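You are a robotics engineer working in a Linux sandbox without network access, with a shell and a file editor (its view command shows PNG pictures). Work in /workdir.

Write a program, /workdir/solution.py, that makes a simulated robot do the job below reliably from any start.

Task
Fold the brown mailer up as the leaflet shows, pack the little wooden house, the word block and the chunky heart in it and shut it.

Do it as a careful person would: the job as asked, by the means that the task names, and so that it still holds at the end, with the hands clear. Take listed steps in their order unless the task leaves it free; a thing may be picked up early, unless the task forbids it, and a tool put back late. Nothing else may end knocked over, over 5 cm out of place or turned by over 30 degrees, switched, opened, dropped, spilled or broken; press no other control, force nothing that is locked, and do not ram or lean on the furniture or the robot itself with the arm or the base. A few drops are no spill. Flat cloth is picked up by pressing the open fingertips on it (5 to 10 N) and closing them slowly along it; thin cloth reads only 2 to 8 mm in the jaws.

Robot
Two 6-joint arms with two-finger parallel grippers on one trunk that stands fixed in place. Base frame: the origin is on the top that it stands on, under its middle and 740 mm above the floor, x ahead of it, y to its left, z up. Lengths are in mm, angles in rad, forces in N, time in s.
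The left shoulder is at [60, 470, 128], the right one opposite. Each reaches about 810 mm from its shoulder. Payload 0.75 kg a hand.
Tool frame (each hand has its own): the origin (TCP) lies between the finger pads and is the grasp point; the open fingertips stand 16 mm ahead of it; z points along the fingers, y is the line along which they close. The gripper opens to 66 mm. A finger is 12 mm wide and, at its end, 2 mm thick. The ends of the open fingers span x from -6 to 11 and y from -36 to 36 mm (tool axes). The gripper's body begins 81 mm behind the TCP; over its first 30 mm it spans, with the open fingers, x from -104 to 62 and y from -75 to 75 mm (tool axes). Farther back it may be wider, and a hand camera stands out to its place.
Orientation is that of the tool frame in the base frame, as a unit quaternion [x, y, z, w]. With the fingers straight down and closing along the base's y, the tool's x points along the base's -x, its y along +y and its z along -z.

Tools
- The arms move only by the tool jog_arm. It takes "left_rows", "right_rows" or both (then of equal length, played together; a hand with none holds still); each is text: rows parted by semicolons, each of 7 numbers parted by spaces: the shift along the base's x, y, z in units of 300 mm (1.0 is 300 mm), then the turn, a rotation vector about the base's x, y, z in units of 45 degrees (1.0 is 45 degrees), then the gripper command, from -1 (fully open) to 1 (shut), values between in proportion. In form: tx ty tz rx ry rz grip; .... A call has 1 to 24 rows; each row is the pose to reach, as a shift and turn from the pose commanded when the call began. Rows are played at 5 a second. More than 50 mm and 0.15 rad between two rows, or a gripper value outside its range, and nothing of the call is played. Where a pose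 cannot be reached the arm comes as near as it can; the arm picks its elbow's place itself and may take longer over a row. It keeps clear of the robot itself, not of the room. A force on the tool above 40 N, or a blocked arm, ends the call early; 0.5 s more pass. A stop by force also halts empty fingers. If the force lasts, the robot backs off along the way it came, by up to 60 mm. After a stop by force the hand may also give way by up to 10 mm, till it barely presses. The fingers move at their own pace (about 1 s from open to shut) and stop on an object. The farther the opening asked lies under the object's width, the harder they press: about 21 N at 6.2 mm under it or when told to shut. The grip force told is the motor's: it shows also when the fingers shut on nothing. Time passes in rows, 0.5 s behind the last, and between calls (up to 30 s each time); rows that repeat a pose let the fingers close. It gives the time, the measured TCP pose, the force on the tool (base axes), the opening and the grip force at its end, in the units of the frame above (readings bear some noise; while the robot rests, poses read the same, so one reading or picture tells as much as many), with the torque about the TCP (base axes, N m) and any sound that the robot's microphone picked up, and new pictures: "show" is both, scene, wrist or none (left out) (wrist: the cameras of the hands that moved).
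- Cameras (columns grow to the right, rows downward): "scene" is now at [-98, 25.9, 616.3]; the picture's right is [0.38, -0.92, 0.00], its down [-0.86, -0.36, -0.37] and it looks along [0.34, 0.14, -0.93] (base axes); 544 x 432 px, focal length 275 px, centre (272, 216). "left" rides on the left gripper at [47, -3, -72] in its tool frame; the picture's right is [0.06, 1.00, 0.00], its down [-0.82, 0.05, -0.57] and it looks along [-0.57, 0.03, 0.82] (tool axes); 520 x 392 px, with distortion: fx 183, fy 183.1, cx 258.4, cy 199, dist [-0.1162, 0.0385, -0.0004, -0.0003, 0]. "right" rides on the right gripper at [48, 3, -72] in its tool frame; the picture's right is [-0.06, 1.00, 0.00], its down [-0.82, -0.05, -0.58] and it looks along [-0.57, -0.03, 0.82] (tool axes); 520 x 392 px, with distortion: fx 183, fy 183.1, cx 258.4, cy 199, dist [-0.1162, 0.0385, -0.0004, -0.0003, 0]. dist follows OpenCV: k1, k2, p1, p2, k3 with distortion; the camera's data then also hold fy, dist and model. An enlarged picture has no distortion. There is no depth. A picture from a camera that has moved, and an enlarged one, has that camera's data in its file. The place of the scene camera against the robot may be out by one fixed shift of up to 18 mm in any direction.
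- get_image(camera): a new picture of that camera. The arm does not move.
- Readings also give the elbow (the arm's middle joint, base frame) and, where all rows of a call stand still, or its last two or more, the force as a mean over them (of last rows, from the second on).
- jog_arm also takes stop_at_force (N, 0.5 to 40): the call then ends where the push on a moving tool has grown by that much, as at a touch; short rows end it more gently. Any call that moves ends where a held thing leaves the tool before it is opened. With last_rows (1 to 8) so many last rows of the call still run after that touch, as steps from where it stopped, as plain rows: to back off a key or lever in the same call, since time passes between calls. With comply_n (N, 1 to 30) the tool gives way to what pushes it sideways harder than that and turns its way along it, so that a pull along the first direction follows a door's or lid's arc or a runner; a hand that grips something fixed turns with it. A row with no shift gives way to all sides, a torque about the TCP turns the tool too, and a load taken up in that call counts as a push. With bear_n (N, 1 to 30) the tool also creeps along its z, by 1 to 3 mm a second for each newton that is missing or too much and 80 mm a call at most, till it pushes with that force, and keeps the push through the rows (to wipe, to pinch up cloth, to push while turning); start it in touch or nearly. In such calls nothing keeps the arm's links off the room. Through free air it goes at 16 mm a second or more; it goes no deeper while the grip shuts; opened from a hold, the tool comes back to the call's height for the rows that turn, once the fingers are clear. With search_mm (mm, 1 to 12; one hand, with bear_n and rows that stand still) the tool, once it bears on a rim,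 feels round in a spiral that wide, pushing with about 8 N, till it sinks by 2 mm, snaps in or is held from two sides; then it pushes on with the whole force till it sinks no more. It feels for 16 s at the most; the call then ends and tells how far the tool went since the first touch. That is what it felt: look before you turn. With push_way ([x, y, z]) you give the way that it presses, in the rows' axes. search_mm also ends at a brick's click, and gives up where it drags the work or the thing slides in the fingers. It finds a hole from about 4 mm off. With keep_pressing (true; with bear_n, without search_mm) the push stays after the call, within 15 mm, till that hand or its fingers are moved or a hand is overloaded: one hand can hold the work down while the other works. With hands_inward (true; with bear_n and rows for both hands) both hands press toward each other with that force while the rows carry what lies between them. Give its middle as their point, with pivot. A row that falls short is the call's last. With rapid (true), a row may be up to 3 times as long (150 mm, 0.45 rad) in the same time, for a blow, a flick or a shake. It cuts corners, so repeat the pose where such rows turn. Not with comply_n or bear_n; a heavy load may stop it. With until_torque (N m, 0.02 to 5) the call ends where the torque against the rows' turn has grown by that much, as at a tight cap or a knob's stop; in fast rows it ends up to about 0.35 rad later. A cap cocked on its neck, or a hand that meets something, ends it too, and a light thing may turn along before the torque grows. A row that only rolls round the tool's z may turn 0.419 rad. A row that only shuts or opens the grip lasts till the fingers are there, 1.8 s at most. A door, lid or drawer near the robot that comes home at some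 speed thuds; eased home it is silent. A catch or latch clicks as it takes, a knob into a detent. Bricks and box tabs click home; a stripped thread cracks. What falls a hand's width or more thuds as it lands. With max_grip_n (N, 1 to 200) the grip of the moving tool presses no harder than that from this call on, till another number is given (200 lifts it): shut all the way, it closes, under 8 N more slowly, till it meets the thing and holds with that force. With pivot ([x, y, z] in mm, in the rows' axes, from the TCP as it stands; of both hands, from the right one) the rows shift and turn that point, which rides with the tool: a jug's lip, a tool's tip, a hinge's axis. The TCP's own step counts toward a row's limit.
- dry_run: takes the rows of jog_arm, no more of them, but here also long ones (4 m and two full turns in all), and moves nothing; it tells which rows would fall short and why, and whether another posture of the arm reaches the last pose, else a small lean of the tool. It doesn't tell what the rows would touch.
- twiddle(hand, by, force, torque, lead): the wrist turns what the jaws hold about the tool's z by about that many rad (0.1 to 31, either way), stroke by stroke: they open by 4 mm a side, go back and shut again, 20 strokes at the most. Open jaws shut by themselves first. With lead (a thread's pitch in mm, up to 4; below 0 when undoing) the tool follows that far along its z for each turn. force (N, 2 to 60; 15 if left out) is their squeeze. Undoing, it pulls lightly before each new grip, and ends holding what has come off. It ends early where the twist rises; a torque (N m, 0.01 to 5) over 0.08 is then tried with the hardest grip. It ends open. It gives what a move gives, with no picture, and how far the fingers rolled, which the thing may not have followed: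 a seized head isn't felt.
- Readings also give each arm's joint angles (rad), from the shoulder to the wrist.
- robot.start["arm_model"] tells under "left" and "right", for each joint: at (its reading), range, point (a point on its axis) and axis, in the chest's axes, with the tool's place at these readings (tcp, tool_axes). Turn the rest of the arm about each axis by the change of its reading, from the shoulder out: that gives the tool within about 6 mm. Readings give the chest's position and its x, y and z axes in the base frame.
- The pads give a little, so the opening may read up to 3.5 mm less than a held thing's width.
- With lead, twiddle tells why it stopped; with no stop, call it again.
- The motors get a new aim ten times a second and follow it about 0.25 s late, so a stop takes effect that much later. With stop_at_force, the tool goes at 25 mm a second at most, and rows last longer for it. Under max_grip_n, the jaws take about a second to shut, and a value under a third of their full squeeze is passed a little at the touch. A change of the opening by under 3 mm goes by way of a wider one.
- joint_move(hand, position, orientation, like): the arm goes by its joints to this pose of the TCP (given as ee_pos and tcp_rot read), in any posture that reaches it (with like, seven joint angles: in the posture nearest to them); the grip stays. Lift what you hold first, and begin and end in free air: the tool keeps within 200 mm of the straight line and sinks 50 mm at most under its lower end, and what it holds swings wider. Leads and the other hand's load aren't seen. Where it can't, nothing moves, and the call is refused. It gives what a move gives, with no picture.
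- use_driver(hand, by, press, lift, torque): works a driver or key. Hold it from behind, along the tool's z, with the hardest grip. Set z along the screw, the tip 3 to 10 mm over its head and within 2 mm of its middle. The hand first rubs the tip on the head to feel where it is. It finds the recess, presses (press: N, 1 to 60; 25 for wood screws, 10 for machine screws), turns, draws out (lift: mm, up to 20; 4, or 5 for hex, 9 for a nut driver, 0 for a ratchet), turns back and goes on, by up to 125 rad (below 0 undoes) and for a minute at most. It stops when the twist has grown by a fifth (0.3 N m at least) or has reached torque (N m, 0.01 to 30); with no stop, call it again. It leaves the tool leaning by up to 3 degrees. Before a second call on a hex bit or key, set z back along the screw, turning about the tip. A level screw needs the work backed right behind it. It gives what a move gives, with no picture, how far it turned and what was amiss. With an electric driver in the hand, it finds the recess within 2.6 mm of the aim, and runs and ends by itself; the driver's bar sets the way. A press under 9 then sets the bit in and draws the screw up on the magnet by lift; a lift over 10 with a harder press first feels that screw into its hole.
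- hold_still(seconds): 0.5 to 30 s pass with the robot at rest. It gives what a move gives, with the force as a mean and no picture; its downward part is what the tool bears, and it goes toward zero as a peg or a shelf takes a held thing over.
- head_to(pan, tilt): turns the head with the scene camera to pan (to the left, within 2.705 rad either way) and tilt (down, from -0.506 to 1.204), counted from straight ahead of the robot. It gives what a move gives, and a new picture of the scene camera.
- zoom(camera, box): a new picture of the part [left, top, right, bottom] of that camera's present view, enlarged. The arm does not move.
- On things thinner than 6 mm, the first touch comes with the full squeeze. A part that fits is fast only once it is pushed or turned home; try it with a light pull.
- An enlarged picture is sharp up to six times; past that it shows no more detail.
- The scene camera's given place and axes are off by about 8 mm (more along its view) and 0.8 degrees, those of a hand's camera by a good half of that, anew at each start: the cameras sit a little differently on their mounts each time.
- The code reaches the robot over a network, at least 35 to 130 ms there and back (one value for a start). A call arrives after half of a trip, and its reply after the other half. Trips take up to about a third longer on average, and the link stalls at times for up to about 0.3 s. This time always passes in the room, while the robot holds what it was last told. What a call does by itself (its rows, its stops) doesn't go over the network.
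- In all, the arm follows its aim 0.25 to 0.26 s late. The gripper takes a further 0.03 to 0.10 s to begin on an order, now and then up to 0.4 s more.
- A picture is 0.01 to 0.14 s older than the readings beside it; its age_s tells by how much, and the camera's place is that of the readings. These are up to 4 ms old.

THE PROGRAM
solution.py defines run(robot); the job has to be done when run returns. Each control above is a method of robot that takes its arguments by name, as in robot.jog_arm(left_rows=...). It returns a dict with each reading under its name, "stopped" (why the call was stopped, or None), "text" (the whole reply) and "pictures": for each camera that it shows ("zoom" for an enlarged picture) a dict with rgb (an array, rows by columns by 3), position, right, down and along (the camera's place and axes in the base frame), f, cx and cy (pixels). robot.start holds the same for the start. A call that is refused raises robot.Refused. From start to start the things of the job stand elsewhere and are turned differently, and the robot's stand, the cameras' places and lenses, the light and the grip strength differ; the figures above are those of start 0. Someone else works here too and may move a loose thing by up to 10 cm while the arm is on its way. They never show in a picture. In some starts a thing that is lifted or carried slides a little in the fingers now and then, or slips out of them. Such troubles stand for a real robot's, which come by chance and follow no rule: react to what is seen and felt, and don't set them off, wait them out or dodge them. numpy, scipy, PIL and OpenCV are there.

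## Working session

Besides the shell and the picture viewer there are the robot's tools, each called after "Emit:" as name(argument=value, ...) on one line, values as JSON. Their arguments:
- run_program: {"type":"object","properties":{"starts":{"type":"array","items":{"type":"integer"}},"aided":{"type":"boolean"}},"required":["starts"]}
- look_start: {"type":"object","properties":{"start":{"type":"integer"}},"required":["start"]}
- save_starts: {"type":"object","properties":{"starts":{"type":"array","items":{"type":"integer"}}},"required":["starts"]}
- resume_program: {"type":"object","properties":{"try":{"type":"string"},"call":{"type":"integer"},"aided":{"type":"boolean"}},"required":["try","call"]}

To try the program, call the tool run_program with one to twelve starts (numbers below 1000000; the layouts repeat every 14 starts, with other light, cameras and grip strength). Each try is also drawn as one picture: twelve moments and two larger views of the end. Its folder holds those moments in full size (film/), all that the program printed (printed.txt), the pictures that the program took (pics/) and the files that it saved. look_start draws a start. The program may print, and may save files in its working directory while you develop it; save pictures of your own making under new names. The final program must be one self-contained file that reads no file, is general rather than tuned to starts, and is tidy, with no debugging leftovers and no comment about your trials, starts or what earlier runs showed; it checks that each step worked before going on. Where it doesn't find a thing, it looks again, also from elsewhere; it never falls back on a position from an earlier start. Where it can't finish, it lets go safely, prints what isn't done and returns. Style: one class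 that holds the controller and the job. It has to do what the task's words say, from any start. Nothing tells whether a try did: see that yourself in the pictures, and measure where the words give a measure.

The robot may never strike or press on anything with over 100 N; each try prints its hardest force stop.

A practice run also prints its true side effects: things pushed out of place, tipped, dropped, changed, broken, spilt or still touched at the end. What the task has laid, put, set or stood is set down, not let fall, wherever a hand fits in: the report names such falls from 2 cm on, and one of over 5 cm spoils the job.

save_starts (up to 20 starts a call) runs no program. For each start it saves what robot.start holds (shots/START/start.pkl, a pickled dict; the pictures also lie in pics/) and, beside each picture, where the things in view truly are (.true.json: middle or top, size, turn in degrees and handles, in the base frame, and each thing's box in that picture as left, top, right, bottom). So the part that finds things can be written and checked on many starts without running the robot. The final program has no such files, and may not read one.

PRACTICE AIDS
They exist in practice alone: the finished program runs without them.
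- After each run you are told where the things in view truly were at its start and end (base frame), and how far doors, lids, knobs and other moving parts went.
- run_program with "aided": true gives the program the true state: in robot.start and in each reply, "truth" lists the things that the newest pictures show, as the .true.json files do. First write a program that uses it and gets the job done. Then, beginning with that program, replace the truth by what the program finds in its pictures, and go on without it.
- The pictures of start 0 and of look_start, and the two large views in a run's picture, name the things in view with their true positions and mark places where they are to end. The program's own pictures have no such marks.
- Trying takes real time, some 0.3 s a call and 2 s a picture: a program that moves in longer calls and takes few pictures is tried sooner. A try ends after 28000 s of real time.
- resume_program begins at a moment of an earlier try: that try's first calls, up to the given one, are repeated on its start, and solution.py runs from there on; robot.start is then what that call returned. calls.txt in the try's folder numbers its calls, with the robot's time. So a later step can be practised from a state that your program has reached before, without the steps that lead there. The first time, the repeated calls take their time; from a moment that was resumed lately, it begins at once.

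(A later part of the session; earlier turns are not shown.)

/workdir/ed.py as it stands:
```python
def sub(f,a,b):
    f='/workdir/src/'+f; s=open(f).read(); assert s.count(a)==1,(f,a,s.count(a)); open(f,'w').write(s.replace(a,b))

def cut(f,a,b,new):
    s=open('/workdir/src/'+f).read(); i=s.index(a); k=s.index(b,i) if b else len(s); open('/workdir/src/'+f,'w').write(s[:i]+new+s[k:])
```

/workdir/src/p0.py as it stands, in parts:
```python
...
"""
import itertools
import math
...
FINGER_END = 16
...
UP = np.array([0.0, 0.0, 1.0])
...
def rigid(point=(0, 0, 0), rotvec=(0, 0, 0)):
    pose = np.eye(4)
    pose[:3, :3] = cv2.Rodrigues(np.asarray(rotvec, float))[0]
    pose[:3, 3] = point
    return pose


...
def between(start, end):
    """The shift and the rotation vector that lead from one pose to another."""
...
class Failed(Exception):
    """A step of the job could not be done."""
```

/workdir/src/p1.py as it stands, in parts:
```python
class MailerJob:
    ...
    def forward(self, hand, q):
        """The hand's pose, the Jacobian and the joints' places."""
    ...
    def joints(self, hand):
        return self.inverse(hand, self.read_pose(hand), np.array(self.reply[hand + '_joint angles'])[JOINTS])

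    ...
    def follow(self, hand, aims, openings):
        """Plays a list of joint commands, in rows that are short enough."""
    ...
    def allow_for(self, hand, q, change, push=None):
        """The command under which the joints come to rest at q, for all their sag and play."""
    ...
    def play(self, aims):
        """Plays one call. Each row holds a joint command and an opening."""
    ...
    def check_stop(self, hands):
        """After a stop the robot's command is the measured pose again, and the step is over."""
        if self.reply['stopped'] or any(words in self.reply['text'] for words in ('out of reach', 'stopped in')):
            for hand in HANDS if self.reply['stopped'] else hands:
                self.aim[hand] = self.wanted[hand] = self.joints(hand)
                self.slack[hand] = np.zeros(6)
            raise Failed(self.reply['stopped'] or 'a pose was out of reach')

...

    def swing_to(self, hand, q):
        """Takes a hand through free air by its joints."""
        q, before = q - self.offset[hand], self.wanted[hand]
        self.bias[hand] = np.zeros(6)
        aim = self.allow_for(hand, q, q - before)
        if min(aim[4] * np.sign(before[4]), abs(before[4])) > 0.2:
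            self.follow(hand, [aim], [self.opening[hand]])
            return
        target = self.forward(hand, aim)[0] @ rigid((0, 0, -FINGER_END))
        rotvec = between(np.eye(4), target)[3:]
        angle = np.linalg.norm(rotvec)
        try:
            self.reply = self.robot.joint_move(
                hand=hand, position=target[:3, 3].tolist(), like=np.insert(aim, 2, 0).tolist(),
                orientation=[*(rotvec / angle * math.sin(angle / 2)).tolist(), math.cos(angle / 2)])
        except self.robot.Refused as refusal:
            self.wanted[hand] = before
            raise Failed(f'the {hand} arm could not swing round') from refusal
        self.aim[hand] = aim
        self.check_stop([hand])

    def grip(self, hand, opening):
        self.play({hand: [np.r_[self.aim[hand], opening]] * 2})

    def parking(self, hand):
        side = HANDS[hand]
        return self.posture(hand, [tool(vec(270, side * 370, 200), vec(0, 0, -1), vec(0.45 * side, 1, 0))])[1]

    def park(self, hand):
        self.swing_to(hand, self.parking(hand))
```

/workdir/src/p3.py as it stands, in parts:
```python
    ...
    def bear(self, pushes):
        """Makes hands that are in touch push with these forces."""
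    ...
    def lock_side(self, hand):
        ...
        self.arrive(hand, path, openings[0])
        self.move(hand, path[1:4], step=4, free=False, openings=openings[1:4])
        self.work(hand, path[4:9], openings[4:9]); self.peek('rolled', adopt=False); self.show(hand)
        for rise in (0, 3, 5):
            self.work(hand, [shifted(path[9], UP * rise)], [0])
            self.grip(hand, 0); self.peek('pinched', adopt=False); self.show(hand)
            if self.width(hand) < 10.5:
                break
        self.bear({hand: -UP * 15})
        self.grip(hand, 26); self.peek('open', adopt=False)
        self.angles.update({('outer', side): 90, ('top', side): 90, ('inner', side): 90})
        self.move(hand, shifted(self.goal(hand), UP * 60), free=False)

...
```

```bash
cd /workdir; cat src/p2.py src/p2b.py
```

```text
    # The mailer's shape

    def frames(self, angles=None, place=None):
        """The poses that carry each panel from the flat blank to where it is."""
        angles = {**self.angles, **(angles or {})}
        frames = {None: self.place if place is None else place}
        for name, panel in PANELS.items():
            frames[name] = frames[panel['parent']] @ turn(panel['axis'], math.radians(angles[name]), panel['crease'])
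        del frames[None]
        return frames

    def on_panel(self, name, angle, reach, along=0, off=0):
        """A point on a panel's outer face, or off it, when the panel stands at this angle."""
        panel = PANELS[name]
        point = panel['crease'] + panel['out'] * reach + np.abs(panel['axis']) * along - UP * (CARD / 2 + off)
        return apply(self.frames({name: angle})[name], point)

    def at(self, *point):
        return apply(self.place, point)

    def way(self, *direction):
        return self.place[:3, :3] @ direction

    # Pictures

    def corrected(self, shot, mount=None, offset=None):
        """A picture's camera, freed of the errors of its mount and of the joints."""
        name, picture, q = shot
        mount = self.mount[name] if mount is None else mount
        if name == 'scene':
            head = np.vstack([np.column_stack([q[k] for k in ('right', 'down', 'along', 'position')]), [0, 0, 0, 1]])
            return carried(picture, head @ rigid(mount[:3], mount[3:]) @ np.linalg.inv(head))
        read = self.forward(name, q)[0]
        true = self.forward(name, q + (self.offset[name] if offset is None else offset))[0]
        lens = rigid((47, 0, -88))
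        return carried(picture, true @ lens @ rigid(mount[:3], mount[3:]) @ np.linalg.inv(read @ lens))

    def hand_shot(self, hand):
        self.reply = self.robot.hold_still(seconds=0.5)
        return hand, self.robot.get_image(camera=hand)['pictures'][hand], self.joints(hand)

    def face(self, point):
        pan = math.atan2(point[1], point[0] + 110)
        tilt = min(1.2, math.atan2(620 - point[2], math.hypot(point[0] + 95, point[1])))
        self.reply = self.robot.head_to(pan=pan, tilt=tilt)
        self.view = self.reply['pictures']['scene']
        return 'scene', self.view, self.view

    def scene_shot(self, point, reach):
        """An enlarged picture of what lies within reach of a point."""
        camera = self.corrected(('scene', self.view, self.view))
        size = vec(*self.view['rgb'].shape[1::-1])
        half = size / size[1] * min(size[1] / 2, camera['f'] * reach / ((point - camera['position']) @ camera['along']))
        middle = np.clip(project(camera, point), half, size - half)
        box = np.r_[middle - half, middle + half].round().astype(int).tolist()
        return 'scene', self.robot.zoom(camera='scene', box=box)['pictures']['zoom'], self.view

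    @staticmethod
    def from_above(camera, middle, reach, grain, height=0):
        """The picture laid on a level plane: rows run along x, columns along y."""
        steps = np.arange(-reach, reach + 1e-6, grain)
        x, y = np.meshgrid(middle[0] + steps, middle[1] + steps, indexing='ij')
        points = np.stack([x, y, np.full_like(x, height)], -1)
        uv = project(camera, points).astype(np.float32) - 0.5
        return cv2.remap(camera['rgb'], uv[..., 0], uv[..., 1], cv2.INTER_LINEAR).astype(np.float32), points

    def find_blank(self, camera):
        """Searches the table for the brown shape of the flat blank. Tells how well it matches."""
        grain, reach = 4, 280
        rgb, points = self.from_above(camera, (150, 0), 600, grain)
        lit = rgb.sum(2) > 120
        warmth = np.log((rgb[..., 0] + 5) / (rgb[..., 2] + 5))
        table = np.percentile(warmth[lit & (np.abs(points[..., 0] - 120) < 150)], 40)
        brown = (np.clip((warmth - table - 0.12) / 0.15, 0, 1) * lit).astype(np.float32)
        best = (-1, None)
        for yaw in np.radians(np.arange(0, 360, 3)):
            shape = np.zeros((2 * reach // grain + 1,) * 2, np.uint8)
            for panel in PANELS.values():
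                corners = (panel['outline'] @ rigid(rotvec=UP * yaw)[:2, :2].T + reach) / grain
                cv2.fillPoly(shape, [corners[:, ::-1].round().astype(np.int32)], 1)
            inner, outer = (change(shape, np.ones((13, 13), np.uint8)).astype(np.float32) for change in (cv2.erode, cv2.dilate))
            pattern = (shape - 0.7 * inner) / (shape - 0.7 * inner).sum() - (outer - shape) / (outer - shape).sum()
            _, score, _, (column, row) = cv2.minMaxLoc(cv2.matchTemplate(brown, pattern, cv2.TM_CCORR))
            if score > best[0]:
                best = (score, rigid(points[row + reach // grain, column + reach // grain], UP * yaw))
        self.place = best[1]
        return best[0]

    # Calibration on the flat blank

    def match_blank(self, camera):
        """Finds the flat blank's rim in a picture: points on the blank, their pixels and the rim's normals there."""
        flat, outward = EDGE_POINT[~EDGE_JOINED], EDGE_NORMAL[~EDGE_JOINED]
        points, outward = apply(self.place, flat), outward @ self.place[:3, :3].T
        rgb = camera['rgb'].astype(float)
        warmth, size = rgb[..., 0] - rgb[..., 2], vec(*rgb.shape[1::-1])
        box = np.ones((7, 7), np.uint8)
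        dark = cv2.dilate(cv2.morphologyEx((rgb.sum(2) < 170).astype(np.uint8), cv2.MORPH_OPEN, box), box)

        def nudged(x):
            return carried(camera, rigid(x[:3]) @ turn(x[3:], 1 / 200, camera['position']))

        x = np.zeros(6)
        for span in (24, 24, 16, 10, 6, 4, 3, 3):
            now = nudged(x)
            uv = project(now, points)
            normal = unit((project(now, points + np.cross(UP, outward)) - uv)[:, ::-1] * (1, -1) + 1e-9)
            normal *= np.sign(((project(now, points + outward) - uv) * normal).sum(1))[:, None]
            steps = np.arange(-span, span + 0.1, 0.5)
            lines = np.moveaxis(uv[:, None] + normal[:, None] * steps[:, None] - 0.5, -1, 0)[::-1]
            values = map_coordinates(gaussian_filter(warmth, max(0.5, span / 14)), lines, order=1, mode='nearest')
            fall = (values[:, :-2] - values[:, 2:]) * (1 - map_coordinates(dark, lines[..., 1:-1], order=0, mode='nearest'))
            where, height = peak(fall, steps[1:-1], span)
            seen = ((unit(points - now['position']) @ now['along'] > 0.45) & (height > (2.5 if span > 8 else 5))
                    & (np.abs(uv - size / 2) < size / 2 - 5).all(1))
            if seen.sum() < 40:
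                return None
            pixels, normal = (uv + normal * where[:, None])[seen], normal[seen]
            fit = least_squares(lambda x: np.r_[((project(nudged(x), points[seen]) - pixels) * normal).sum(1), x * 0.02],
                                x, loss='cauchy', f_scale=max(0.4, span / 7))
            x = fit.x
        good = np.abs(fit.fun[:-6]) < 0.8
        return (flat[seen][good], pixels[good], normal[good]) if good.sum() > 60 and good.mean() > 0.6 else None

    def adjust(self, matches):
        """Fits the blank's place, the cameras' mounts and the joints' offsets to the matched rims."""
        spread = np.r_[50, 50, 0.2, np.tile(np.repeat([6, 0.012], 3), 3), np.full(12, 0.025)]
        place = self.place

        def unpack(x):
            x = x * spread
            return (shifted(place, (x[0], x[1], 0), UP * x[2]), dict(zip(self.mount, x[3:21].reshape(3, 6))),
                    dict(zip(HANDS, x[21:].reshape(2, 6))))

        def errors(x):
            blank, mount, offset = unpack(x)
            return np.concatenate([
                ((project(self.corrected(shot, mount[shot[0]], offset.get(shot[0])), apply(blank, flat)) - pixels) * normal).sum(1)
                * min(1, 500 / shot[1]['f']) for shot, (flat, pixels, normal) in matches] + [x * 2])

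        fit = least_squares(errors, np.zeros(len(spread)), loss='soft_l1')
        self.place, self.mount, self.offset = unpack(fit.x)
        return np.array([np.sqrt(np.mean(part ** 2)) for part in np.split(fit.fun, np.cumsum([len(m[0]) for _, m in matches]))[:-1]])

    def calibration_poses(self, hand):
        side = HANDS[hand]
        middle = vec(np.clip(self.place[0, 3], 190, 250), np.clip(self.place[1, 3], -60, 60), 0)
        for point, along, housing in (((20, 110, 110), (0, -0.1), (0, -1)), ((60, 30, 80), (-0.6, 0), (-1, -0.3)),
                                      ((90, 70, 70), (0, 0), (-1, 0)), ((0, -20, 90), (-0.3, 0.3), (1, -0.2)),
                                      ((-10, 130, 70), (0.4, -0.5), (1, -0.5)), ((0, 170, 70), (-0.3, -0.4), (-0.2, -1)),
                                      ((40, -40, 80), (0, -0.5), (-1, 0)), ((10, 40, 150), (0.1, 0.2), (0.3, -1))):
            flip = vec(1, side, 1)
            along = vec(*along, -1) * flip
            yield tool(middle + point * flip, along, np.cross(vec(*housing, 0) * flip, along))

    def calibrate(self):
        for hand in sorted(HANDS, key=lambda h: abs(self.pose(h)[1, 3])):
            self.park(hand)
        if self.find_blank(self.corrected(self.face(vec(150, 0, 0)))) < 0.3:
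            raise Failed('the flat mailer was not found')
        self.face(self.at(0, 0, 0))
        shots = [self.scene_shot(self.at(0, 50, 0), 250)]
        for hand in HANDS:
            for pose in self.calibration_poses(hand):
                strain, q = self.posture(hand, [pose])
                if strain < 1:
                    self.swing_to(hand, q)
                    shots.append(self.hand_shot(hand))
            self.park(hand)
        matches = [(shot, self.match_blank(self.corrected(shot))) for shot in shots]
        self.note([(s[0][0], m and len(m[0])) for s, m in matches])
        matches = [m for m in matches if m[1]]
        self.note(self.adjust(matches))


    # Following the mailer as it is folded

    @staticmethod
    def edge_maps(camera):
        """Per pixel: is it not a hand's, how much it looks like cut card, and the slopes of light and of hue."""
        rgb = np.log(camera['rgb'] + np.float32(8))
        light, warmth, box = rgb.mean(2), rgb[..., 0] - rgb[..., 2], np.ones((7, 7), np.uint8)
        hand = ((light < np.percentile(light, 70) - 0.65) & (warmth < np.percentile(warmth, 90) - 0.35)).astype(np.uint8)
        clear = 1 - cv2.dilate(cv2.morphologyEx(hand, cv2.MORPH_OPEN, box), box)
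        clear[[0, -1]] = clear[:, [0, -1]] = 0
        flutes = gaussian_filter(np.clip((cv2.morphologyEx(light, cv2.MORPH_CLOSE, box) - light - 0.2) / 0.6, 0, 1), 1.2)
        slopes = [gaussian_filter(c, 1, order=order) for c in (light, 1.5 * warmth) for order in ((0, 1), (1, 0))]
        return np.dstack([clear, flutes, *slopes]).astype(np.float32)

    def edges_seen(self, camera, angles, place, without=()):
        """The edges in view: their panels, points on the blank, pixels, normals there, weights, and which show flutes."""
        frames = np.array(list(self.frames(angles, place).values()))
        back = np.linalg.inv(frames)
        eye = back[:, :3, :3] @ camera['position'] + back[:, :3, 3]
        sight = unit(eye[EDGE_PANEL] - EDGE_POINT)
        cut = ~EDGE_JOINED & ((sight * EDGE_NORMAL).sum(1) > 0.3)
        flat = EDGE_POINT - np.outer(np.where(cut, 1, 1 - np.sign(sight[:, 2])), UP * CARD / 2)
        points, ahead = (np.einsum('nij,nj->ni', frames[EDGE_PANEL, :3, :3], p) + frames[EDGE_PANEL, :3, 3]
                         for p in (flat, flat + np.cross(UP, EDGE_NORMAL)))
        bend = np.array([abs({**self.angles, **angles}[name]) for name in PANELS])
        seen = ~EDGE_JOINED | (bend[EDGE_PANEL] > 30) & EDGE_CREASE
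        for i, (name, panel) in enumerate(PANELS.items()):
            if name in without:
                seen &= EDGE_PANEL != i
                continue
            local = apply(back[i], points)
            share = (CARD / 2 - local[:, 2]) / (eye[i, 2] - local[:, 2])
            behind = np.flatnonzero((share > 0.004) & (share < 1) & (EDGE_PANEL != i))
            crossing = local[behind, :2] + share[behind, None] * (eye[i, :2] - local[behind, :2])
            seen[behind] &= (crossing @ panel['sides'].T - panel['limits']).max(1) > 1.2
        uv = project(camera, points[seen])
        tangent = project(camera, ahead[seen]) - uv
        weight = np.linalg.norm(tangent, axis=1) * np.where(EDGE_JOINED[seen], 0.4, 1)
        return EDGE_PANEL[seen], flat[seen], uv, unit(tangent[:, ::-1] * (1, -1) + 1e-9), weight, cut[seen]

    @staticmethod
    def edge_strength(maps, uv, normal, cut, steps):
        """How clear the edges are at steps across them (1: clear), and whether the picture shows these places."""
        lines = (uv[:, None] + normal[:, None] * steps[:, None] - 0.5).astype(np.float32)
        values = [cv2.remap(part, lines[..., 0], lines[..., 1], cv2.INTER_LINEAR) for part in (maps[..., :2], maps[..., 2:])]
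        across = (values[1].reshape(*lines.shape[:2], 2, 2) * normal[:, None, None]).sum(-1)
        step = np.linalg.norm(across, axis=-1) / 0.06
        return np.where(cut[:, None], values[0][..., 1] / 0.22, step), values[0][..., 0].min(1) > 0.9

    def evidence(self, camera, maps, angles, without=()):
        """The length of the edges that the picture bears out, less a share for those that it does not."""
        _, _, uv, normal, weight, cut = self.edges_seen(camera, angles, self.place, without)
        strength, shown = self.edge_strength(maps, uv, normal, cut, vec(-1.3, 0, 1.3))
        cells = np.c_[np.round(uv / 3), np.round(np.abs(normal[:, 0]) * 1.5)] @ (4096, 4, 1)
        _, cell, crowd = np.unique(cells, return_inverse=True, return_counts=True)
        return (shown * weight * (np.minimum(strength.max(1), 1) / crowd[cell] ** 0.5 - 0.35)).sum()

    def refine(self, camera, maps, spans):
        """Fits the mailer's place and angles to the edges nearby. Tells the share of them that was found."""
        names = list(PANELS)[1:]
        for span in spans:
            panel, flat, uv, normal, weight, cut = self.edges_seen(camera, {}, self.place)
            steps = np.arange(-span - 0.5, span + 0.6, 0.5)
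            strength, shown = self.edge_strength(maps, uv, normal, cut, steps)
            where, height = peak(strength, steps, span)
            found = shown & (height > 0.4) & (np.abs(where) < span)
            pixels, trust = uv + normal * where[:, None], np.sqrt(weight * np.clip(height, 0, 1)) * found

            def state(x):
                return {name: self.angles[name] + a for name, a in zip(names, x[3:])}, self.place @ rigid((*x[:2], 0), UP * x[2] / 100)

            def errors(x):
                frames = np.array(list(self.frames(*state(x)).values()))[panel]
                points = np.einsum('nij,nj->ni', frames[:, :3, :3], flat) + frames[:, :3, 3]
                return np.r_[((project(camera, points) - pixels) * normal).sum(1) * trust, x[:3] * 0.1, x[3:] * 0.6]

            fit = least_squares(errors, np.zeros(3 + len(names)), loss='cauchy', f_scale=span / 4, max_nfev=6)
            angles, self.place = state(fit.x)
            self.angles.update(angles)
            self.lay_flat()
        return (weight * (found & (np.abs(where) < 1.2))).sum() / max((weight * shown).sum(), 200)

    def lay_flat(self):
        """No panel goes through the table."""
        for name, panel in list(PANELS.items())[1:]:
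            while apply(self.frames()[name], np.insert(panel['outline'], 2, 0, 1))[:, 2].min() < -0.5 and self.angles[name] < 0:
                self.angles[name] = min(0, self.angles[name] + 1)

    def scan_crease(self, camera, maps, name, low, high):
        now = self.angles[name]
        choices = np.arange(low, high + 0.1, 1 if name in (('wall', BACK), 'lid') else 2.5)
        scores = [self.evidence(camera, maps, {name: a}) - abs(a - now) * 0.03 for a in choices]
        self.angles[name] = float(choices[np.argmax(scores)])

    def scan_flap(self, camera, maps, side):
        """Finds first the outer wall of a side flap and then how far the rest is rolled."""
        names, outers = list(flap(side, 0, 0)), np.arange(0, 91, 1.5)
        scores = np.array([self.evidence(camera, maps, flap(side, a, 0), names[1:]) for a in outers])
        peaks = sorted(np.flatnonzero(scores == maximum_filter(scores, 5)), key=lambda i: -scores[i])[:2]
        shapes = [flap(side, a, roll) for a in {*outers[peaks], 90} for roll in range(0, 181, 4)]
        self.angles.update(max(shapes, key=lambda shape: self.evidence(camera, maps, shape)))

    def scan_place(self, camera, maps, reach, swing):
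        """Searches the table nearby for the mailer in the shape that it is thought to have."""
        grain = max(2, reach / 25)
        size = 2 * int(grain * 0.7) + 1
        slopes = maps[..., 2:].reshape(*maps.shape[:2], 2, 2)
        ways = [vec(math.cos(a), math.sin(a)) for a in np.arange(8) * np.pi / 8]
        layers = [np.linalg.norm(slopes @ way, axis=-1) / 0.08 for way in ways] + [maps[..., 1] / 0.22]
        layers = np.array([(np.minimum(cv2.dilate(layer, np.ones((size, size))), 1) - 0.3) * (maps[..., 0] > 0.9) for layer in layers])
        panel, flat, _, _, weight, cut = (part[::2] for part in self.edges_seen(camera, {}, self.place))
        shifts = np.array([(x, y, 0) for x in np.arange(-reach, reach + 1, grain) for y in np.arange(-reach, reach + 1, grain)])
        best = []
        for yaw in np.arange(-swing, swing + 1e-6, grain / 170):
            place = self.place @ rigid(rotvec=UP * yaw)
            frames = np.array(list(self.frames({}, place).values()))[panel]
            points = np.einsum('nij,nj->ni', frames[:, :3, :3], flat) + frames[:, :3, 3]
            tangent = np.diff(project(camera, points), axis=0, append=0)
            layer = np.where(cut, 8, np.round(np.arctan2(-tangent[:, 0], tangent[:, 1]) * 8 / np.pi).astype(int) % 8)
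            uv = np.clip(project(camera, points + shifts[:, None]), 0, vec(*maps.shape[1::-1]) - 1).astype(int)
            scores = layers[layer, uv[..., 1], uv[..., 0]] @ weight
            best.append((scores.max(), shifted(place, shifts[scores.argmax()])))
        self.place = max(best, key=lambda choice: choice[0])[1]

    def track(self, camera, ranges, reach, swing):
        maps = self.edge_maps(camera)
        self.scan_place(camera, maps, reach, swing)
        for side in SIDES:
            if ('outer', side) in ranges:
                self.scan_flap(camera, maps, side)
        for _ in range(2):
            for name in list(PANELS)[1:]:
                if name in ranges and name not in {**flap(1, 0, 0), **flap(-1, 0, 0)}:
                    self.scan_crease(camera, maps, name, *ranges[name])
            share = self.refine(camera, maps, (4, 2.5, 2))
        return share

    def look(self, *changed):
        """Follows the mailer in a new picture, and searches for it if it is not where it was.

        The creases named may be far from the angles that they are thought to have.
        """
        place, angles = self.place, dict(self.angles)
        near = {name: (max(-5, angles[name] - 45), angles[name] + 35) for name in changed}
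        wide = {**{name: (max(-5, angle - 25), angle + 25) for name, angle in angles.items() if angle > 10}, **near}
        best = (0, place, angles)
        for attempt, (ranges, reach, swing) in enumerate(((near, 12, 0.07), (wide, 35, 0.3), (wide, 140, 0.8))):
            self.place, self.angles = place, dict(angles)
            if reach > 50:
                camera = self.corrected(self.scene_shot(self.at(0, 25, 50), 310))
                self.scan_place(camera, self.edge_maps(camera), reach, swing)
                reach, swing = 12, 0.07
            if attempt != 1:
                camera = self.corrected(self.scene_shot(self.at(0, 25, 50), 195))
            share = self.track(camera, ranges, reach, swing)
            best = max(best, (share, self.place, self.angles), key=lambda choice: choice[0])
            if share > 0.8:
                break
        self.share, self.place, self.angles = best
        if self.share < 0.6:
            self.place, self.angles = place, angles
            raise Failed('the mailer could not be made out')
        return camera
```

```bash
cd /workdir; cat src/dev.py src/x.py; cat last.sh mk.sh kin.py trk.py; ls runs | tail -8; tail -30 runs/041*/printed.txt
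```

```text
import pickle, os
np.set_printoptions(precision=1, suppress=True, linewidth=220)
NAMES={'front wall':('wall',-1),'back wall':('wall',1),'lid':'lid','tuck flap':'tuck'}
for _n,_s in (('left',-1),('right',1)):
    NAMES.update({f'{_n} outer wall':('outer',_s),f'{_n} wall top':('top',_s),f'{_n} inner wall':('inner',_s),f'{_n} front ear':('ear',_s,-1),f'{_n} back ear':('ear',_s,1),f'{_n} lid wing':('wing',_s)})
def short(n):
    if isinstance(n,str): return n
    if n[0]=='wall': return 'FW' if n[1]<0 else 'BW'
    return n[0][0]+('+' if n[1]>0 else '-')+('' if len(n)<3 else 'f' if n[2]<0 else 'b')
class Proxy:
    def __init__(s,r): s._r=r; s.n=0; s.start=r.start; s.Refused=r.Refused; s.truth={}; s.fresh=[]; s.take(r.start)
    def take(s,rep):
        if rep.get('truth'):
            new=[t['name'].replace('brown mailer ','') for t in rep['truth']]; s.fresh=s.fresh+new
            s.truth.update(zip(new,rep['truth']))
    def __getattr__(s,k):
        def f(**kw):
            s.n+=1
            try: rep=getattr(s._r,k)(**kw)
            except s.Refused as e: print('REFUSED',s.n,k,str(e)[:300]); raise
            open('replies.txt','a').write(f'--- {s.n} {k} {kw}\n'+rep['text']+'\n')
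            if rep.get('pictures'): s.take(rep)
            for l in rep['text'].split('\n'):
                if not l.startswith(('stops so far','clock','left_','right_','chest','head pan','left joints allow','right joints allow')) and k in('jog_arm','joint_move','hold_still'): print('   >>',s.n,l[:260])
            if rep.get('stopped'): print('   STOP',s.n,str(rep['stopped'])[:160])
            return rep
        return f
class Dev(MailerJob):
    gauge=np.eye(4)
    def __init__(s,robot):
        s.log=[]; s.robot=Proxy(robot)
        if 'scene' in robot.start.get('pictures',{}) and robot.start['clock']<1: super().__init__(s.robot)
    def save(s,tag):
        pickle.dump(({k:v for k,v in s.__dict__.items() if k not in('robot','log')},s.robot.n,s.robot.truth),open(f'{tag}.pkl','wb')); print('== saved',tag,'call',s.robot.n,'t',s.reply['clock'])
    def load(s,path):
        d,s.robot.n,s.robot.truth=pickle.load(open(f'/workdir/runs/{path}.pkl','rb')); s.__dict__.update(d)
    def true_place(s):
        T=s.robot.truth; t=T['brown mailer']; yaw=np.radians(t['yaw']); P=rigid((*t['centre'][:2],0),UP*yaw)
        L={'front wall':(0,-52.5),'back wall':(0,52.5),'left outer wall':(-90.7,0),'right outer wall':(90.7,0)}
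        ks=[k for k in L if k in s.robot.fresh]
        if len(ks)>1:
            a=np.array([L[k] for k in ks]+[(0,0)]); b=np.array([T[k]['pivot'][:2] for k in ks]+[t['centre'][:2]])
            r=least_squares(lambda x:np.r_[(a@rigid(rotvec=UP*x[2])[:2,:2].T+x[:2]-b).ravel(),(x[2]-yaw)*57],[*t['centre'][:2],yaw]).x
            P=rigid((r[0],r[1],0),UP*r[2])
        return P
    def true_angles(s): return {NAMES[k]:t['now'] for k,t in s.robot.truth.items() if k in NAMES and k in s.robot.fresh}
    def set_gauge(s): s.gauge=s.place@np.linalg.inv(s.true_place()); e=between(s.true_place(),s.place); print('gauge',e[:3],np.degrees(e[5]))
    def peek(s,tag='',*changed,adopt=True,hands=(),**kw):
        s.robot.fresh=[]; before=(s.place.copy(),dict(s.angles)); extra=[s.corrected(s.hand_shot(h)) for h in hands]
        if adopt: cam=s.look(*changed,**kw)
        else: cam=s.corrected(s.scene_shot(s.at(0,25,50),195))
        P=s.gauge@s.true_place(); e=between(before[0],P); A=s.true_angles(); t=s.robot.truth['brown mailer']
        f=lambda A,lim:' '.join(f'{short(k)}={v:.0f}' for k,v in sorted(A.items(),key=lambda kv:short(kv[0])) if abs(v)>lim)
        line=f"#{s.robot.n} {tag}: moved {(s.place[:3,:3].T@e[:3])[:2]} {np.degrees(e[5]):.1f}"+(f" tilt{t['tilt']}" if t['tilt'] else '')
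        if adopt:
            e=between(P,s.place); line+=f" SEEN {s.share:.2f} {f(s.angles,3.5)} | ERR {e[:2]} {np.degrees(e[5]):.1f} {f({k:s.angles[k]-v for k,v in A.items()},3.5)}"
        else: line+=' TRUE '+f(A,2.5)
        print(line)
        s.log.append((tag,extra+[cam],P,A,before,(s.place.copy(),dict(s.angles)) if adopt else None,changed))
    def show(s,*hands):
        for h in hands:
            I=np.linalg.inv(s.place); e=between(s.goal(h),s.pose(h))
            print(f'    {h[0]} tip',apply(I,s.pose(h)[:3,3]),'err',I[:3,:3]@e[:3],'F',I[:3,:3]@s.force(h),'w',s.width(h),'q',np.degrees(s.joints(h)).round().astype(int))
def run(robot):
    j=Dev(robot)
    try: experiment(j)
    except Failed as e: print('FAILED',e); j.peek('failed',adopt=False); j.show(*HANDS)
    finally:
        if j.log: pickle.dump(j.log,open('log.pkl','wb'))
BW,FW=('wall',1),('wall',-1)

def experiment(j):
    j.load('038_start2/curled'); self=j
    j.lock_side('right'); j.leave('right'); j.peek('left',('outer',1))
    j.seat_side('right'); j.leave('right'); j.peek('left',adopt=False)
    j.let_go('left'); j.peek('rest',BW,FW); j.dwell(20); j.peek('later',adopt=False);  j.save('side1')
    c=project(j.corrected(('scene',j.view,j.view)),j.at(75,0,25))
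    r=j.robot.zoom(camera='scene',box=[int(v) for v in np.r_[c-(40,32),c+(40,32)]])
#!/bin/bash
# last.sh run n cols [skip]: montage of the last n pictures
cd /workdir; python3 mont.py v/a.png ${3:-3} $(ls runs/$1/pics/*.png | head -n -${4:-0} | tail -$2)
#!/bin/bash
cd /workdir; cat src/p0.py src/p1.py src/p2.py src/p2b.py src/p3.py src/dev.py src/x.py > solution.py; python3 -c "import solution"
"""Offline reach / clearance tester: runs steps without the robot."""
import pickle, numpy as np, solution as S
from solution import *
class R:
    start=pickle.load(open('/workdir/shots/2/start.pkl','rb'))
    class Refused(Exception): pass
class K(MailerJob):
    def __init__(s,x=215,y=-40,yaw=-90,**ang):
        s.q=None; super().__init__(R); s.q=1; s.place=rigid((x,y,0),UP*np.radians(yaw))
        for k,v in ang.items(): s.angles[[n for n in PANELS if short(n).replace('+','p').replace('-','m')==k][0]]=v
        for h in HANDS: s.park(h)
    def joints(s,h): return s.wanted[h] if s.q else super().joints(h)
    def play(s,aims):
        for h,p in aims.items(): s.aim[h]=p[-1][:6]; s.opening[h]=p[-1][6]
        return True
    def swing_to(s,h,q):
        s.aim[h]=s.wanted[h]=q; s.check(h)
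    def check(s,h):
        l=s.model[h]['range']; q=s.wanted[h]
        if np.minimum(q-l[:,0],l[:,1]-q).min()<0.05: print('      !limit',h,np.degrees(q).round())
    def move(s,h,*a,**k):
        super().move(h,*a,**k); s.check(h)
    def dwell(s,*a): pass
    def peek(s,*a,**k): pass
    def show(s,*a): pass
    def do(s,name,*a,**k):
        print(name,a)
        try: getattr(s,name)(*a,**k)
        except Failed as e: print('   FAILED',e)
        for h in HANDS: s.park(h)
"""trk.py RUN idx,idx [changed...]: re-runs the tracker on logged pictures, from the state believed then."""
import sys,time,pickle
from kin import *
def draw(j,cam,text='',z=1.5):
    im=cv2.resize(cam['rgb'][...,::-1].copy(),None,fx=z,fy=z,interpolation=cv2.INTER_CUBIC)
    _,_,uv,_,_,cut=j.edges_seen(cam,{},j.place)
    for p,c in zip(uv,cut): cv2.circle(im,tuple((p*z*16-8).astype(int)),14,(0,255,0) if c else (255,0,255),-1,cv2.LINE_AA,4)
    cv2.putText(im,text,(5,20),0,.6,(0,255,255),2); return im
def grid(ims,cols,out='v/a.png'):
    ims=ims+[ims[0]*0]*(-len(ims)%cols); cv2.imwrite(out,np.vstack([np.hstack(ims[i:i+cols]) for i in range(0,len(ims),cols)]))
def fmt(A,lim=2.5): return ' '.join(f'{short(k)}={v:.0f}' for k,v in sorted(A.items(),key=lambda kv:short(kv[0])) if abs(v)>lim)
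BY={short(n):n for n in PANELS}
if __name__=='__main__':
    L=pickle.load(open(f'runs/{sys.argv[1]}/log.pkl','rb')); j=K(); ims=[]
    if len(sys.argv)<3: print([(i,l[0]) for i,l in enumerate(L)]); sys.exit()
    for i in map(int,sys.argv[2].split(',')):
        tag,cams,P,A,before,after,changed=L[i]; j.place,j.angles=before[0],dict(before[1]); cam=cams[-1]
        j.scene_shot=lambda *a:cam; j.corrected=lambda c:c; t=time.time()
        try: j.look(*changed,*[BY[k] for k in sys.argv[3:]])
        except Failed as e: print(e)
        e=between(P,j.place)
        print(i,tag,f'{j.share:.2f} {time.time()-t:.1f}s',e[:2],f'{np.degrees(e[5]):.1f}','|',fmt(j.angles),'| err',fmt({k:j.angles[k]-v for k,v in A.items()}))
        ims.append(draw(j,cam,f'{i} {tag}'))
    grid(ims,2)
034_start2
035_start2
036_start2
037_start2
038_start2
039_start2
040_start2
041_start2
    easiest left *0.7/28 9.0/28 0.9/31 9.0/37 1.1/43 9.0/44
#388 held: moved [-2.6 -0.5] -0.2 TRUE BW=81 FW=89 e+b=87 e+f=86 e-b=86 e-f=88 w-=-5
    easiest right 9.0/-2:w+@9 *0.4/13
    route right 4.94/36:i+@0 9.00/43:i+@0 9.00/42:i+@0 9.00/43:i+@0 9.00/43:i+@0 9.00/43:i+@0 9.00/43:i+@0 9.00/42:i+@0 9.00/36:i+@0
#398 rolled: moved [-4.8 -0. ] -0.3 TRUE BW=86 FW=90 e+b=90 e+f=90 e-b=86 e-f=88 i+=60 o+=90 t+=98
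    r tip [77.8 -8.4 19.1] err [-0.6  1.6  1.5] F [-1.9  0.8  4.7] w 29.8 q [  75   15  110  -12   49 -110]
#401 pinched: moved [-4.7  0.2] -0.7 TRUE BW=86 FW=90 e+b=90 e+f=90 e-b=86 e-f=88 i+=110 o+=90 t+=70
    r tip [83.3 -8.6 19.2] err [-4.5  1.4  3.7] F [-10.7   2.    1.7] w 8.4 q [  74   13  112  -13   48 -110]
   >> 403 right hand out of reach, approached as far as the arm can: row 1 (row 1: the arm can't take that pose from this posture; short by 0.0 mm and 0.052 rad)
FAILED a pose was out of reach
#404 failed: moved [-4.7  0.2] -0.7 TRUE BW=86 FW=90 e+b=89 e+f=90 e-b=86 e-f=88 i+=103 o+=90 t+=76
    l tip [-49.8 -52.4  29.8] err [-5.   0.6 -0. ] F [ 0.6 -0.4  0.3] w 1.9 q [ 79  11 119   4  20  -3]
    r tip [83.3 -9.  18.9] err [0. 0. 0.] F [ 0.2 -0.5  0.4] w 25.7 q [  74   13  112  -12   47 -110]
```

```bash
cd /workdir; grep -n -A3 "^--- 40[1-4]" runs/041_start2/replies.txt | cut -c1-420 | head -40; cat > e_.py <<'E'
from ed import sub,cut
sub('src/p3.py',"""        self.bear({hand: -UP * 15})
        self.grip(hand, 26)""","""        self.grip(hand, 26)""")
E
python3 e_.py; ./mk.sh
```

```text
449:--- 401 zoom {'camera': 'scene', 'box': [157, 131, 358, 290]}
450-2.71 times; it has an f, cx and cy of its own
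451:--- 402 jog_arm {'right_rows': '-0.00665 -0.00640 -0.02031 -0.01852 0.00972 -0.00696 1.00000;-0.01335 -0.01313 -0.04043 -0.03712 0.01923 -0.01398 1.00000;-0.02011 -0.02018 -0.06036 -0.05581 0.02854 -0.02107 1.00000'}
452-clock: 1125.7
453-left_ee_pos: [143.9, 33.2, 46.3]
454-left_tcp_rot: [0.61, 0.749, -0.174, 0.193]
--
473:--- 403 jog_arm {'right_rows': '0.00000 0.00000 0.00000 0.00000 0.00000 0.00000 0.21212;0.00000 0.00000 0.00000 0.00000 0.00000 0.00000 0.21212'}
474-clock: 1127.1
475-left_ee_pos: [143.9, 33.2, 46.4]
476-left_tcp_rot: [0.61, 0.749, -0.174, 0.193]
--
498:--- 404 zoom {'camera': 'scene', 'box': [157, 131, 358, 290]}
499-2.71 times; it has an f, cx and cy of its ownTraceback (most recent call last):
  File "/workdir/e_.py", line 2, in <module>
    sub('src/p3.py',"""        self.bear({hand: -UP * 15})
    ~~~^^^^^^^^^^^^^^^^^^^^^^^^^^^^^^^^^^^^^^^^^^^^^^^^^^^
            self.grip(hand, 26)""","""        self.grip(hand, 26)""")
            ^^^^^^^^^^^^^^^^^^^^^^^^^^^^^^^^^^^^^^^^^^^^^^^^^^^^^^^^^
  File "/workdir/ed.py", line 2, in sub
    f='/workdir/src/'+f; s=open(f).read(); assert s.count(a)==1,(f,a,s.count(a)); open(f,'w').write(s.replace(a,b))
                           ~~~~^^^
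FileNotFoundError: [Errno 2] No such file or directory: '/workdir/src/src/p3.py'
```

Emit:
resume_program(try="038_start2", call=378, aided=true)

```text
start 2: the program ran to its end; ended at 1131 s after 30 calls; force stops 0; side effects: mailer front is still touched; picture: runs/042_start2/film.png
truly, at the start (base frame, mm): brown mailer middle [222.0, -42.0, 2.0], turned 91.0 degrees; little wooden house middle [217.0, 343.0, 13.0], turned -102.0 degrees; brown mailer inside top [218.0, -42.0, 3.0], turned 91.0 degrees; word block middle [209.0, 264.0, 13.0], turned 169.0 degrees; chunky heart middle [225.0, 424.0, 13.0], turned -178.0 degrees; brown mailer front wall middle [303.0, -41.0, 2.0], turned to 0.0 degrees (shut 90.0, open 0.0); brown mailer right front ear middle [300.0, 70.0, 2.0], turned to -0.0 degrees (shut 90.0, open 0.0); brown mailer right outer wall middle [221.0, 78.0, 2.0], turned to -0.0 degrees (shut 90.0, open 0.0); brown mailer right wall top middle [220.0, 110.0, 2.0], turned to 0.0 degrees (shut 90.0, open 0.0); brown mailer right inner wall middle [220.0, 141.0, 2.0], turned to 0.0 degrees (shut 90.0, open 0.0); brown mailer left front ear middle [303.0, -151.0, 2.0], turned to -0.0 degrees (shut 90.0, open 0.0); brown mailer back wall middle [141.0, -43.0, 2.0], turned to -0.0 degrees (shut 90.0, open 0.0); brown mailer right back ear middle [141.0, 68.0, 2.0], turned to 0.0 degrees (shut 90.0, open 0.0); brown mailer left outer wall middle [224.0, -161.0, 2.0], turned to -0.0 degrees (shut 90.0, open 0.0); brown mailer left wall top middle [224.0, -193.0, 2.0], turned to 0.0 degrees (shut 90.0, open 0.0); brown mailer left back ear middle [144.0, -153.0, 2.0], turned to 0.0 degrees (shut 90.0, open 0.0)
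truly, at the end (base frame, mm): brown mailer middle [199.0, -14.0, 2.0], turned -80.0 degrees; little wooden house middle [217.0, 343.0, 13.0], turned -102.0 degrees; brown mailer inside top [203.0, -14.0, 3.0], turned -80.0 degrees; word block middle [209.0, 264.0, 13.0], turned 169.0 degrees; chunky heart middle [225.0, 424.0, 13.0], turned -178.0 degrees; brown mailer right inner wall middle [213.0, -97.0, 33.0], turned to 109.0 degrees (shut 90.0, open 0.0); brown mailer right outer wall middle [214.0, -104.0, 30.0], turned to 89.8 degrees (shut 90.0, open 0.0); brown mailer right front ear middle [185.0, -106.0, 29.0], turned to 89.5 degrees (shut 90.0, open 0.0); brown mailer right wall top middle [214.0, -101.0, 60.0], turned to 69.6 degrees (shut 90.0, open 0.0); brown mailer right back ear middle [246.0, -96.0, 31.0], turned to 89.5 degrees (shut 90.0, open 0.0); brown mailer left front ear middle [155.0, 68.0, 29.0], turned to 87.6 degrees (shut 90.0, open 0.0); brown mailer front wall middle [147.0, -23.0, 30.0], turned to 89.5 degrees (shut 90.0, open 0.0); brown mailer left back ear middle [217.0, 79.0, 31.0], turned to 86.3 degrees (shut 90.0, open 0.0); brown mailer left outer wall middle [180.0, 103.0, 2.0], turned to 0.7 degrees (shut 90.0, open 0.0); brown mailer right lid wing middle [277.0, -103.0, 110.0], turned to 0.8 degrees (shut 90.0, open 0.0); brown mailer back wall middle [254.0, -5.0, 30.0], turned to 84.5 degrees (shut 90.0, open 0.0)
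truly, parts that move: brown mailer front wall turns from 90 (shut) to 0 (open) degrees: 0 at the start, 0 to 89.5 on the way, 89.5 at the end; brown mailer right front ear turns from 90 (shut) to 0 (open) degrees: -0 at the start, -0 to 89.5 on the way, 89.5 at the end; brown mailer right outer wall turns from 90 (shut) to 0 (open) degrees: -0 at the start, -0 to 89.9 on the way, 89.8 at the end; brown mailer right wall top turns from 90 (shut) to 0 (open) degrees: 0 at the start, 0 to 93.3 on the way, 69.6 at the end; brown mailer right inner wall turns from 90 (shut) to 0 (open) degrees: 0 at the start, 0 to 109.7 on the way, 109 at the end; brown mailer left front ear turns from 90 (shut) to 0 (open) degrees: -0 at the start, -0 to 87.6 on the way, 87.6 at the end; brown mailer back wall turns from 90 (shut) to 0 (open) degrees: -0 at the start, -0 to 84.5 on the way, 84.5 at the end; brown mailer right back ear turns from 90 (shut) to 0 (open) degrees: 0 at the start, 0 to 90.2 on the way, 89.5 at the end
    easiest left *0.7/28 9.0/28 0.9/31 9.0/37 1.1/43 9.0/44
#390 held: moved [-2.8 -2.3] -0.9 TRUE BW=81 FW=89 e+b=87 e+f=86 e-b=86 e-f=88 w-=-5
    easiest right 9.0/-2:w+@9 *0.4/13
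    route right 4.94/36:i+@0 9.00/43:i+@0 9.00/42:i+@0 9.00/43:i+@0 9.00/43:i+@0 9.00/43:i+@0 9.00/43:i+@0 9.00/42:i+@0 9.00/36:i+@0
#402 rolled: moved [-5.  -1.2] -0.5 TRUE BW=84 FW=90 e+b=90 e+f=89 e-b=86 e-f=88 i+=61 o+=89 t+=93
    r tip [75.3 -9.5 22.1] err [-3.1  0.5  4.5] F [-2.  -0.8  4.5] w 28.9 q [  74   14  110  -12   49 -111]
#405 pinched: moved [-5.1 -0.8] -0.1 TRUE BW=84 FW=90 e+b=90 e+f=90 e-b=86 e-f=88 i+=110 o+=90 t+=70
    r tip [82.4 -8.2 22. ] err [-5.4  1.8  6.4] F [-8.1  2.3  0.6] w 8.3 q [  74   13  112  -12   48 -111]
   >> 407 right hand out of reach, approached as far as the arm can: row 1 (row 1: the arm can't take that pose from this posture; short by 0.0 mm and 0.052 rad)
FAILED a pose was out of reach
#408 failed: moved [-5.1 -1. ] -0.3 TRUE BW=84 FW=90 e+b=90 e+f=90 e-b=86 e-f=88 i+=109 o+=90 t+=70
    l tip [-51.9 -53.6  28.5] err [-5.7  1.2 -0.1] F [ 1.1 -0.2  0.3] w 1.8 q [ 79  11 119   4  21  -4]
    r tip [82.5 -8.5 22. ] err [0. 0. 0.] F [ 1.  -0.7  0.2] w 26.4 q [  74   13  112  -12   48 -111]
```

```bash
cd /workdir; sed -n 451,497p runs/041_start2/replies.txt | cut -c1-400; cat ed.py
```

```text
--- 402 jog_arm {'right_rows': '-0.00665 -0.00640 -0.02031 -0.01852 0.00972 -0.00696 1.00000;-0.01335 -0.01313 -0.04043 -0.03712 0.01923 -0.01398 1.00000;-0.02011 -0.02018 -0.06036 -0.05581 0.02854 -0.02107 1.00000'}
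clock: 1125.7
left_ee_pos: [143.9, 33.2, 46.3]
left_tcp_rot: [0.61, 0.749, -0.174, 0.193]
left_ft_force: [0.8, -2.9, -0.5]
left_wrist_torque: [0.19, -0.02, -0.09]
left_width: 1.9
left_grip_force: 33.4
left_joint angles: [1.37, 0.188, 0.0, 2.079, 0.073, 0.351, -0.061]
left_elbow: [82.2, 360.2, 411.6]
right_ee_pos: [199.4, -97.4, 34.9]
right_tcp_rot: [0.99, 0.101, 0.097, -0.029]
right_ft_force: [2.3, 7.6, 13.5]
right_wrist_torque: [-0.09, -0.03, 0.04]
right_width: 8.5
right_grip_force: 15.7
right_joint angles: [1.292, 0.236, 0.0, 1.958, -0.216, 0.831, -1.916]
right_elbow: [94.0, -348.0, 406.8]
right joints allow a turn about the tool's z of: [4.887, -1.047]
chest position: [0.1, -0.1, 127.9]
chest axes: [[1.0, 0.0, 0.0001], [0.0, 1.0, 0.0], [-0.0001, 0.0, 1.0]]
head pan, tilt: [-0.134, 1.105]
--- 403 jog_arm {'right_rows': '0.00000 0.00000 0.00000 0.00000 0.00000 0.00000 0.21212;0.00000 0.00000 0.00000 0.00000 0.00000 0.00000 0.21212'}
clock: 1127.1
left_ee_pos: [143.9, 33.2, 46.4]
left_tcp_rot: [0.61, 0.749, -0.174, 0.193]
left_ft_force: [-0.3, -0.7, 0.3]
left_mean force: [-0.11, -1.18, 0.21]
left_wrist_torque: [-0.15, -0.07, -0.04]
left_width: 1.9
left_grip_force: 33.0
left_joint angles: [1.37, 0.188, 0.0, 2.079, 0.073, 0.351, -0.061]
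left_elbow: [82.2, 360.2, 411.6]
right_ee_pos: [199.2, -97.4, 34.9]
right_tcp_rot: [0.99, 0.101, 0.097, -0.03]
right_ft_force: [-0.5, -0.3, 0.4]
right_mean force: [-0.05, -0.16, -0.39]
right_wrist_torque: [0.12, -0.01, 0.06]
right_width: 25.7
right_grip_force: 0.1
right_joint angles: [1.292, 0.236, 0.0, 1.958, -0.215, 0.831, -1.918]
right_elbow: [94.0, -348.0, 406.8]
right hand out of reach, approached as far as the arm can: row 1 (row 1: the arm can't take that pose from this posture; short by 0.0 mm and 0.052 rad)
right joints allow a turn about the tool's z of: [4.887, -1.047]
chest position: [0.1, -0.1, 127.9]
chest axes: [[1.0, 0.0, 0.0], [0.0, 1.0, 0.0], [0.0, 0.0, 1.0]]
head pan, tilt: [-0.134, 1.105]
def sub(f,a,b):
    f='/workdir/src/'+f; s=open(f).read(); assert s.count(a)==1,(f,a,s.count(a)); open(f,'w').write(s.replace(a,b))

def cut(f,a,b,new):
    s=open('/workdir/src/'+f).read(); i=s.index(a); k=s.index(b,i) if b else len(s); open('/workdir/src/'+f,'w').write(s[:i]+new+s[k:])
```

```bash
cd /workdir; cat > an2.py <<'E'
import re,sys,numpy as np
t=open(f'runs/{sys.argv[1]}/replies.txt').read().split('--- ')[1:]
def g(b,k):
    m=re.search('^'+k+r': (.*)$',b,re.M); return eval(m.group(1)) if m else None
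prev={}
for i,b in enumerate(t):
    if 'left_width' not in b: continue
    for h in ('left','right'):
        cur=dict(w=g(b,h+'_width'),gf=g(b,h+'_grip_force'),p=np.array(g(b,h+'_ee_pos')),f=g(b,h+'_ft_force'),n=b.split()[0])
        if h in prev and cur['w']>prev[h]['w']+10 and prev[h]['gf']>5 and prev[h]['w']>1:
            print(cur['n'],h,'w',prev[h]['w'],cur['w'],'dp',(cur['p']-prev[h]['p']).round(1),'F',prev[h]['f'],cur['f'])
        prev[h]=cur
E
for r in 037_start2 038_start2 029_start2; do python3 an2.py $r; done
```

```text
259 left w 1.7 60.0 dp [-0.1  0.3 -1. ] F [0.5, 0.0, 4.4] [0.2, -0.2, 2.0]
290 right w 1.8 60.1 dp [-0.4 -0.6 -1.6] F [0.6, -1.5, 3.7] [0.6, -0.1, 1.4]
314 left w 1.8 35.8 dp [-0.4  0.3 -0.4] F [-0.4, -0.8, 3.5] [-0.1, -0.4, 1.2]
342 right w 1.9 35.8 dp [-0.4 -0.6 -2.7] F [-0.4, -3.8, 8.4] [0.2, 0.7, 2.1]
373 left w 1.8 36.1 dp [-0.2  5.  -9.7] F [0.1, -2.0, 12.5] [0.0, -1.2, 1.5]
419 right w 8.6 49.8 dp [-0.6  0.2  0. ] F [1.4, 0.2, 1.9] [0.2, -0.6, 0.5]
96 right w 1.8 35.7 dp [ 0.  -0.4 -0.2] F [0.4, 7.7, 4.0] [0.1, 2.3, -1.0]
```

```bash
cd /workdir; cat > e_.py <<'E'
from ed import sub,cut
sub('p3.py',"""        self.bear({hand: -UP * 15})
        self.grip(hand, 26)""","""        self.bear({hand: np.zeros(3)})
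        self.grip(hand, 26)""")
cut('p1.py',"    def swing_to","    def parking",'''    def swing_to(self, hand, q):
        """Takes a hand through free air by its joints."""
        q, before = q - self.offset[hand], self.wanted[hand]
        self.bias[hand] = np.zeros(6)
        aim = self.allow_for(hand, q, q - before)
        if min(aim[4] * np.sign(before[4]), abs(before[4])) > 0.2:
            self.follow(hand, [aim], [self.opening[hand]])
        else:
            self.send(hand, aim)

    def send(self, hand, aim):
        """Gives a joint command outright, where rows only tell the change."""
        target = self.forward(hand, aim)[0] @ rigid((0, 0, -FINGER_END))
        rotvec = between(np.eye(4), target)[3:]
        angle = np.linalg.norm(rotvec)
        try:
            self.reply = self.robot.joint_move(
                hand=hand, position=target[:3, 3].tolist(), like=np.insert(aim, 2, 0).tolist(),
                orientation=[*(rotvec / angle * math.sin(angle / 2)).tolist(), math.cos(angle / 2)])
        except self.robot.Refused as refusal:
            self.wanted[hand] = self.joints(hand)
            raise Failed(f'the {hand} arm could not swing round') from refusal
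        self.aim[hand] = aim
        self.check_stop([hand])

    def grip(self, hand, opening):
        """Moves the fingers alone. Whatever ends that call early does no harm."""
        with contextlib.suppress(Failed):
            self.play({hand: [np.r_[self.aim[hand], opening]] * 2})

''')
sub('p1.py',"""        self.swing_to(hand, self.parking(hand))""","""        self.swing_to(hand, self.parking(hand))
        self.send(hand, self.aim[hand])""")
sub('p0.py',"import itertools","import contextlib\nimport itertools")
E
python3 e_.py; ./mk.sh
```

```text
(no output)
```

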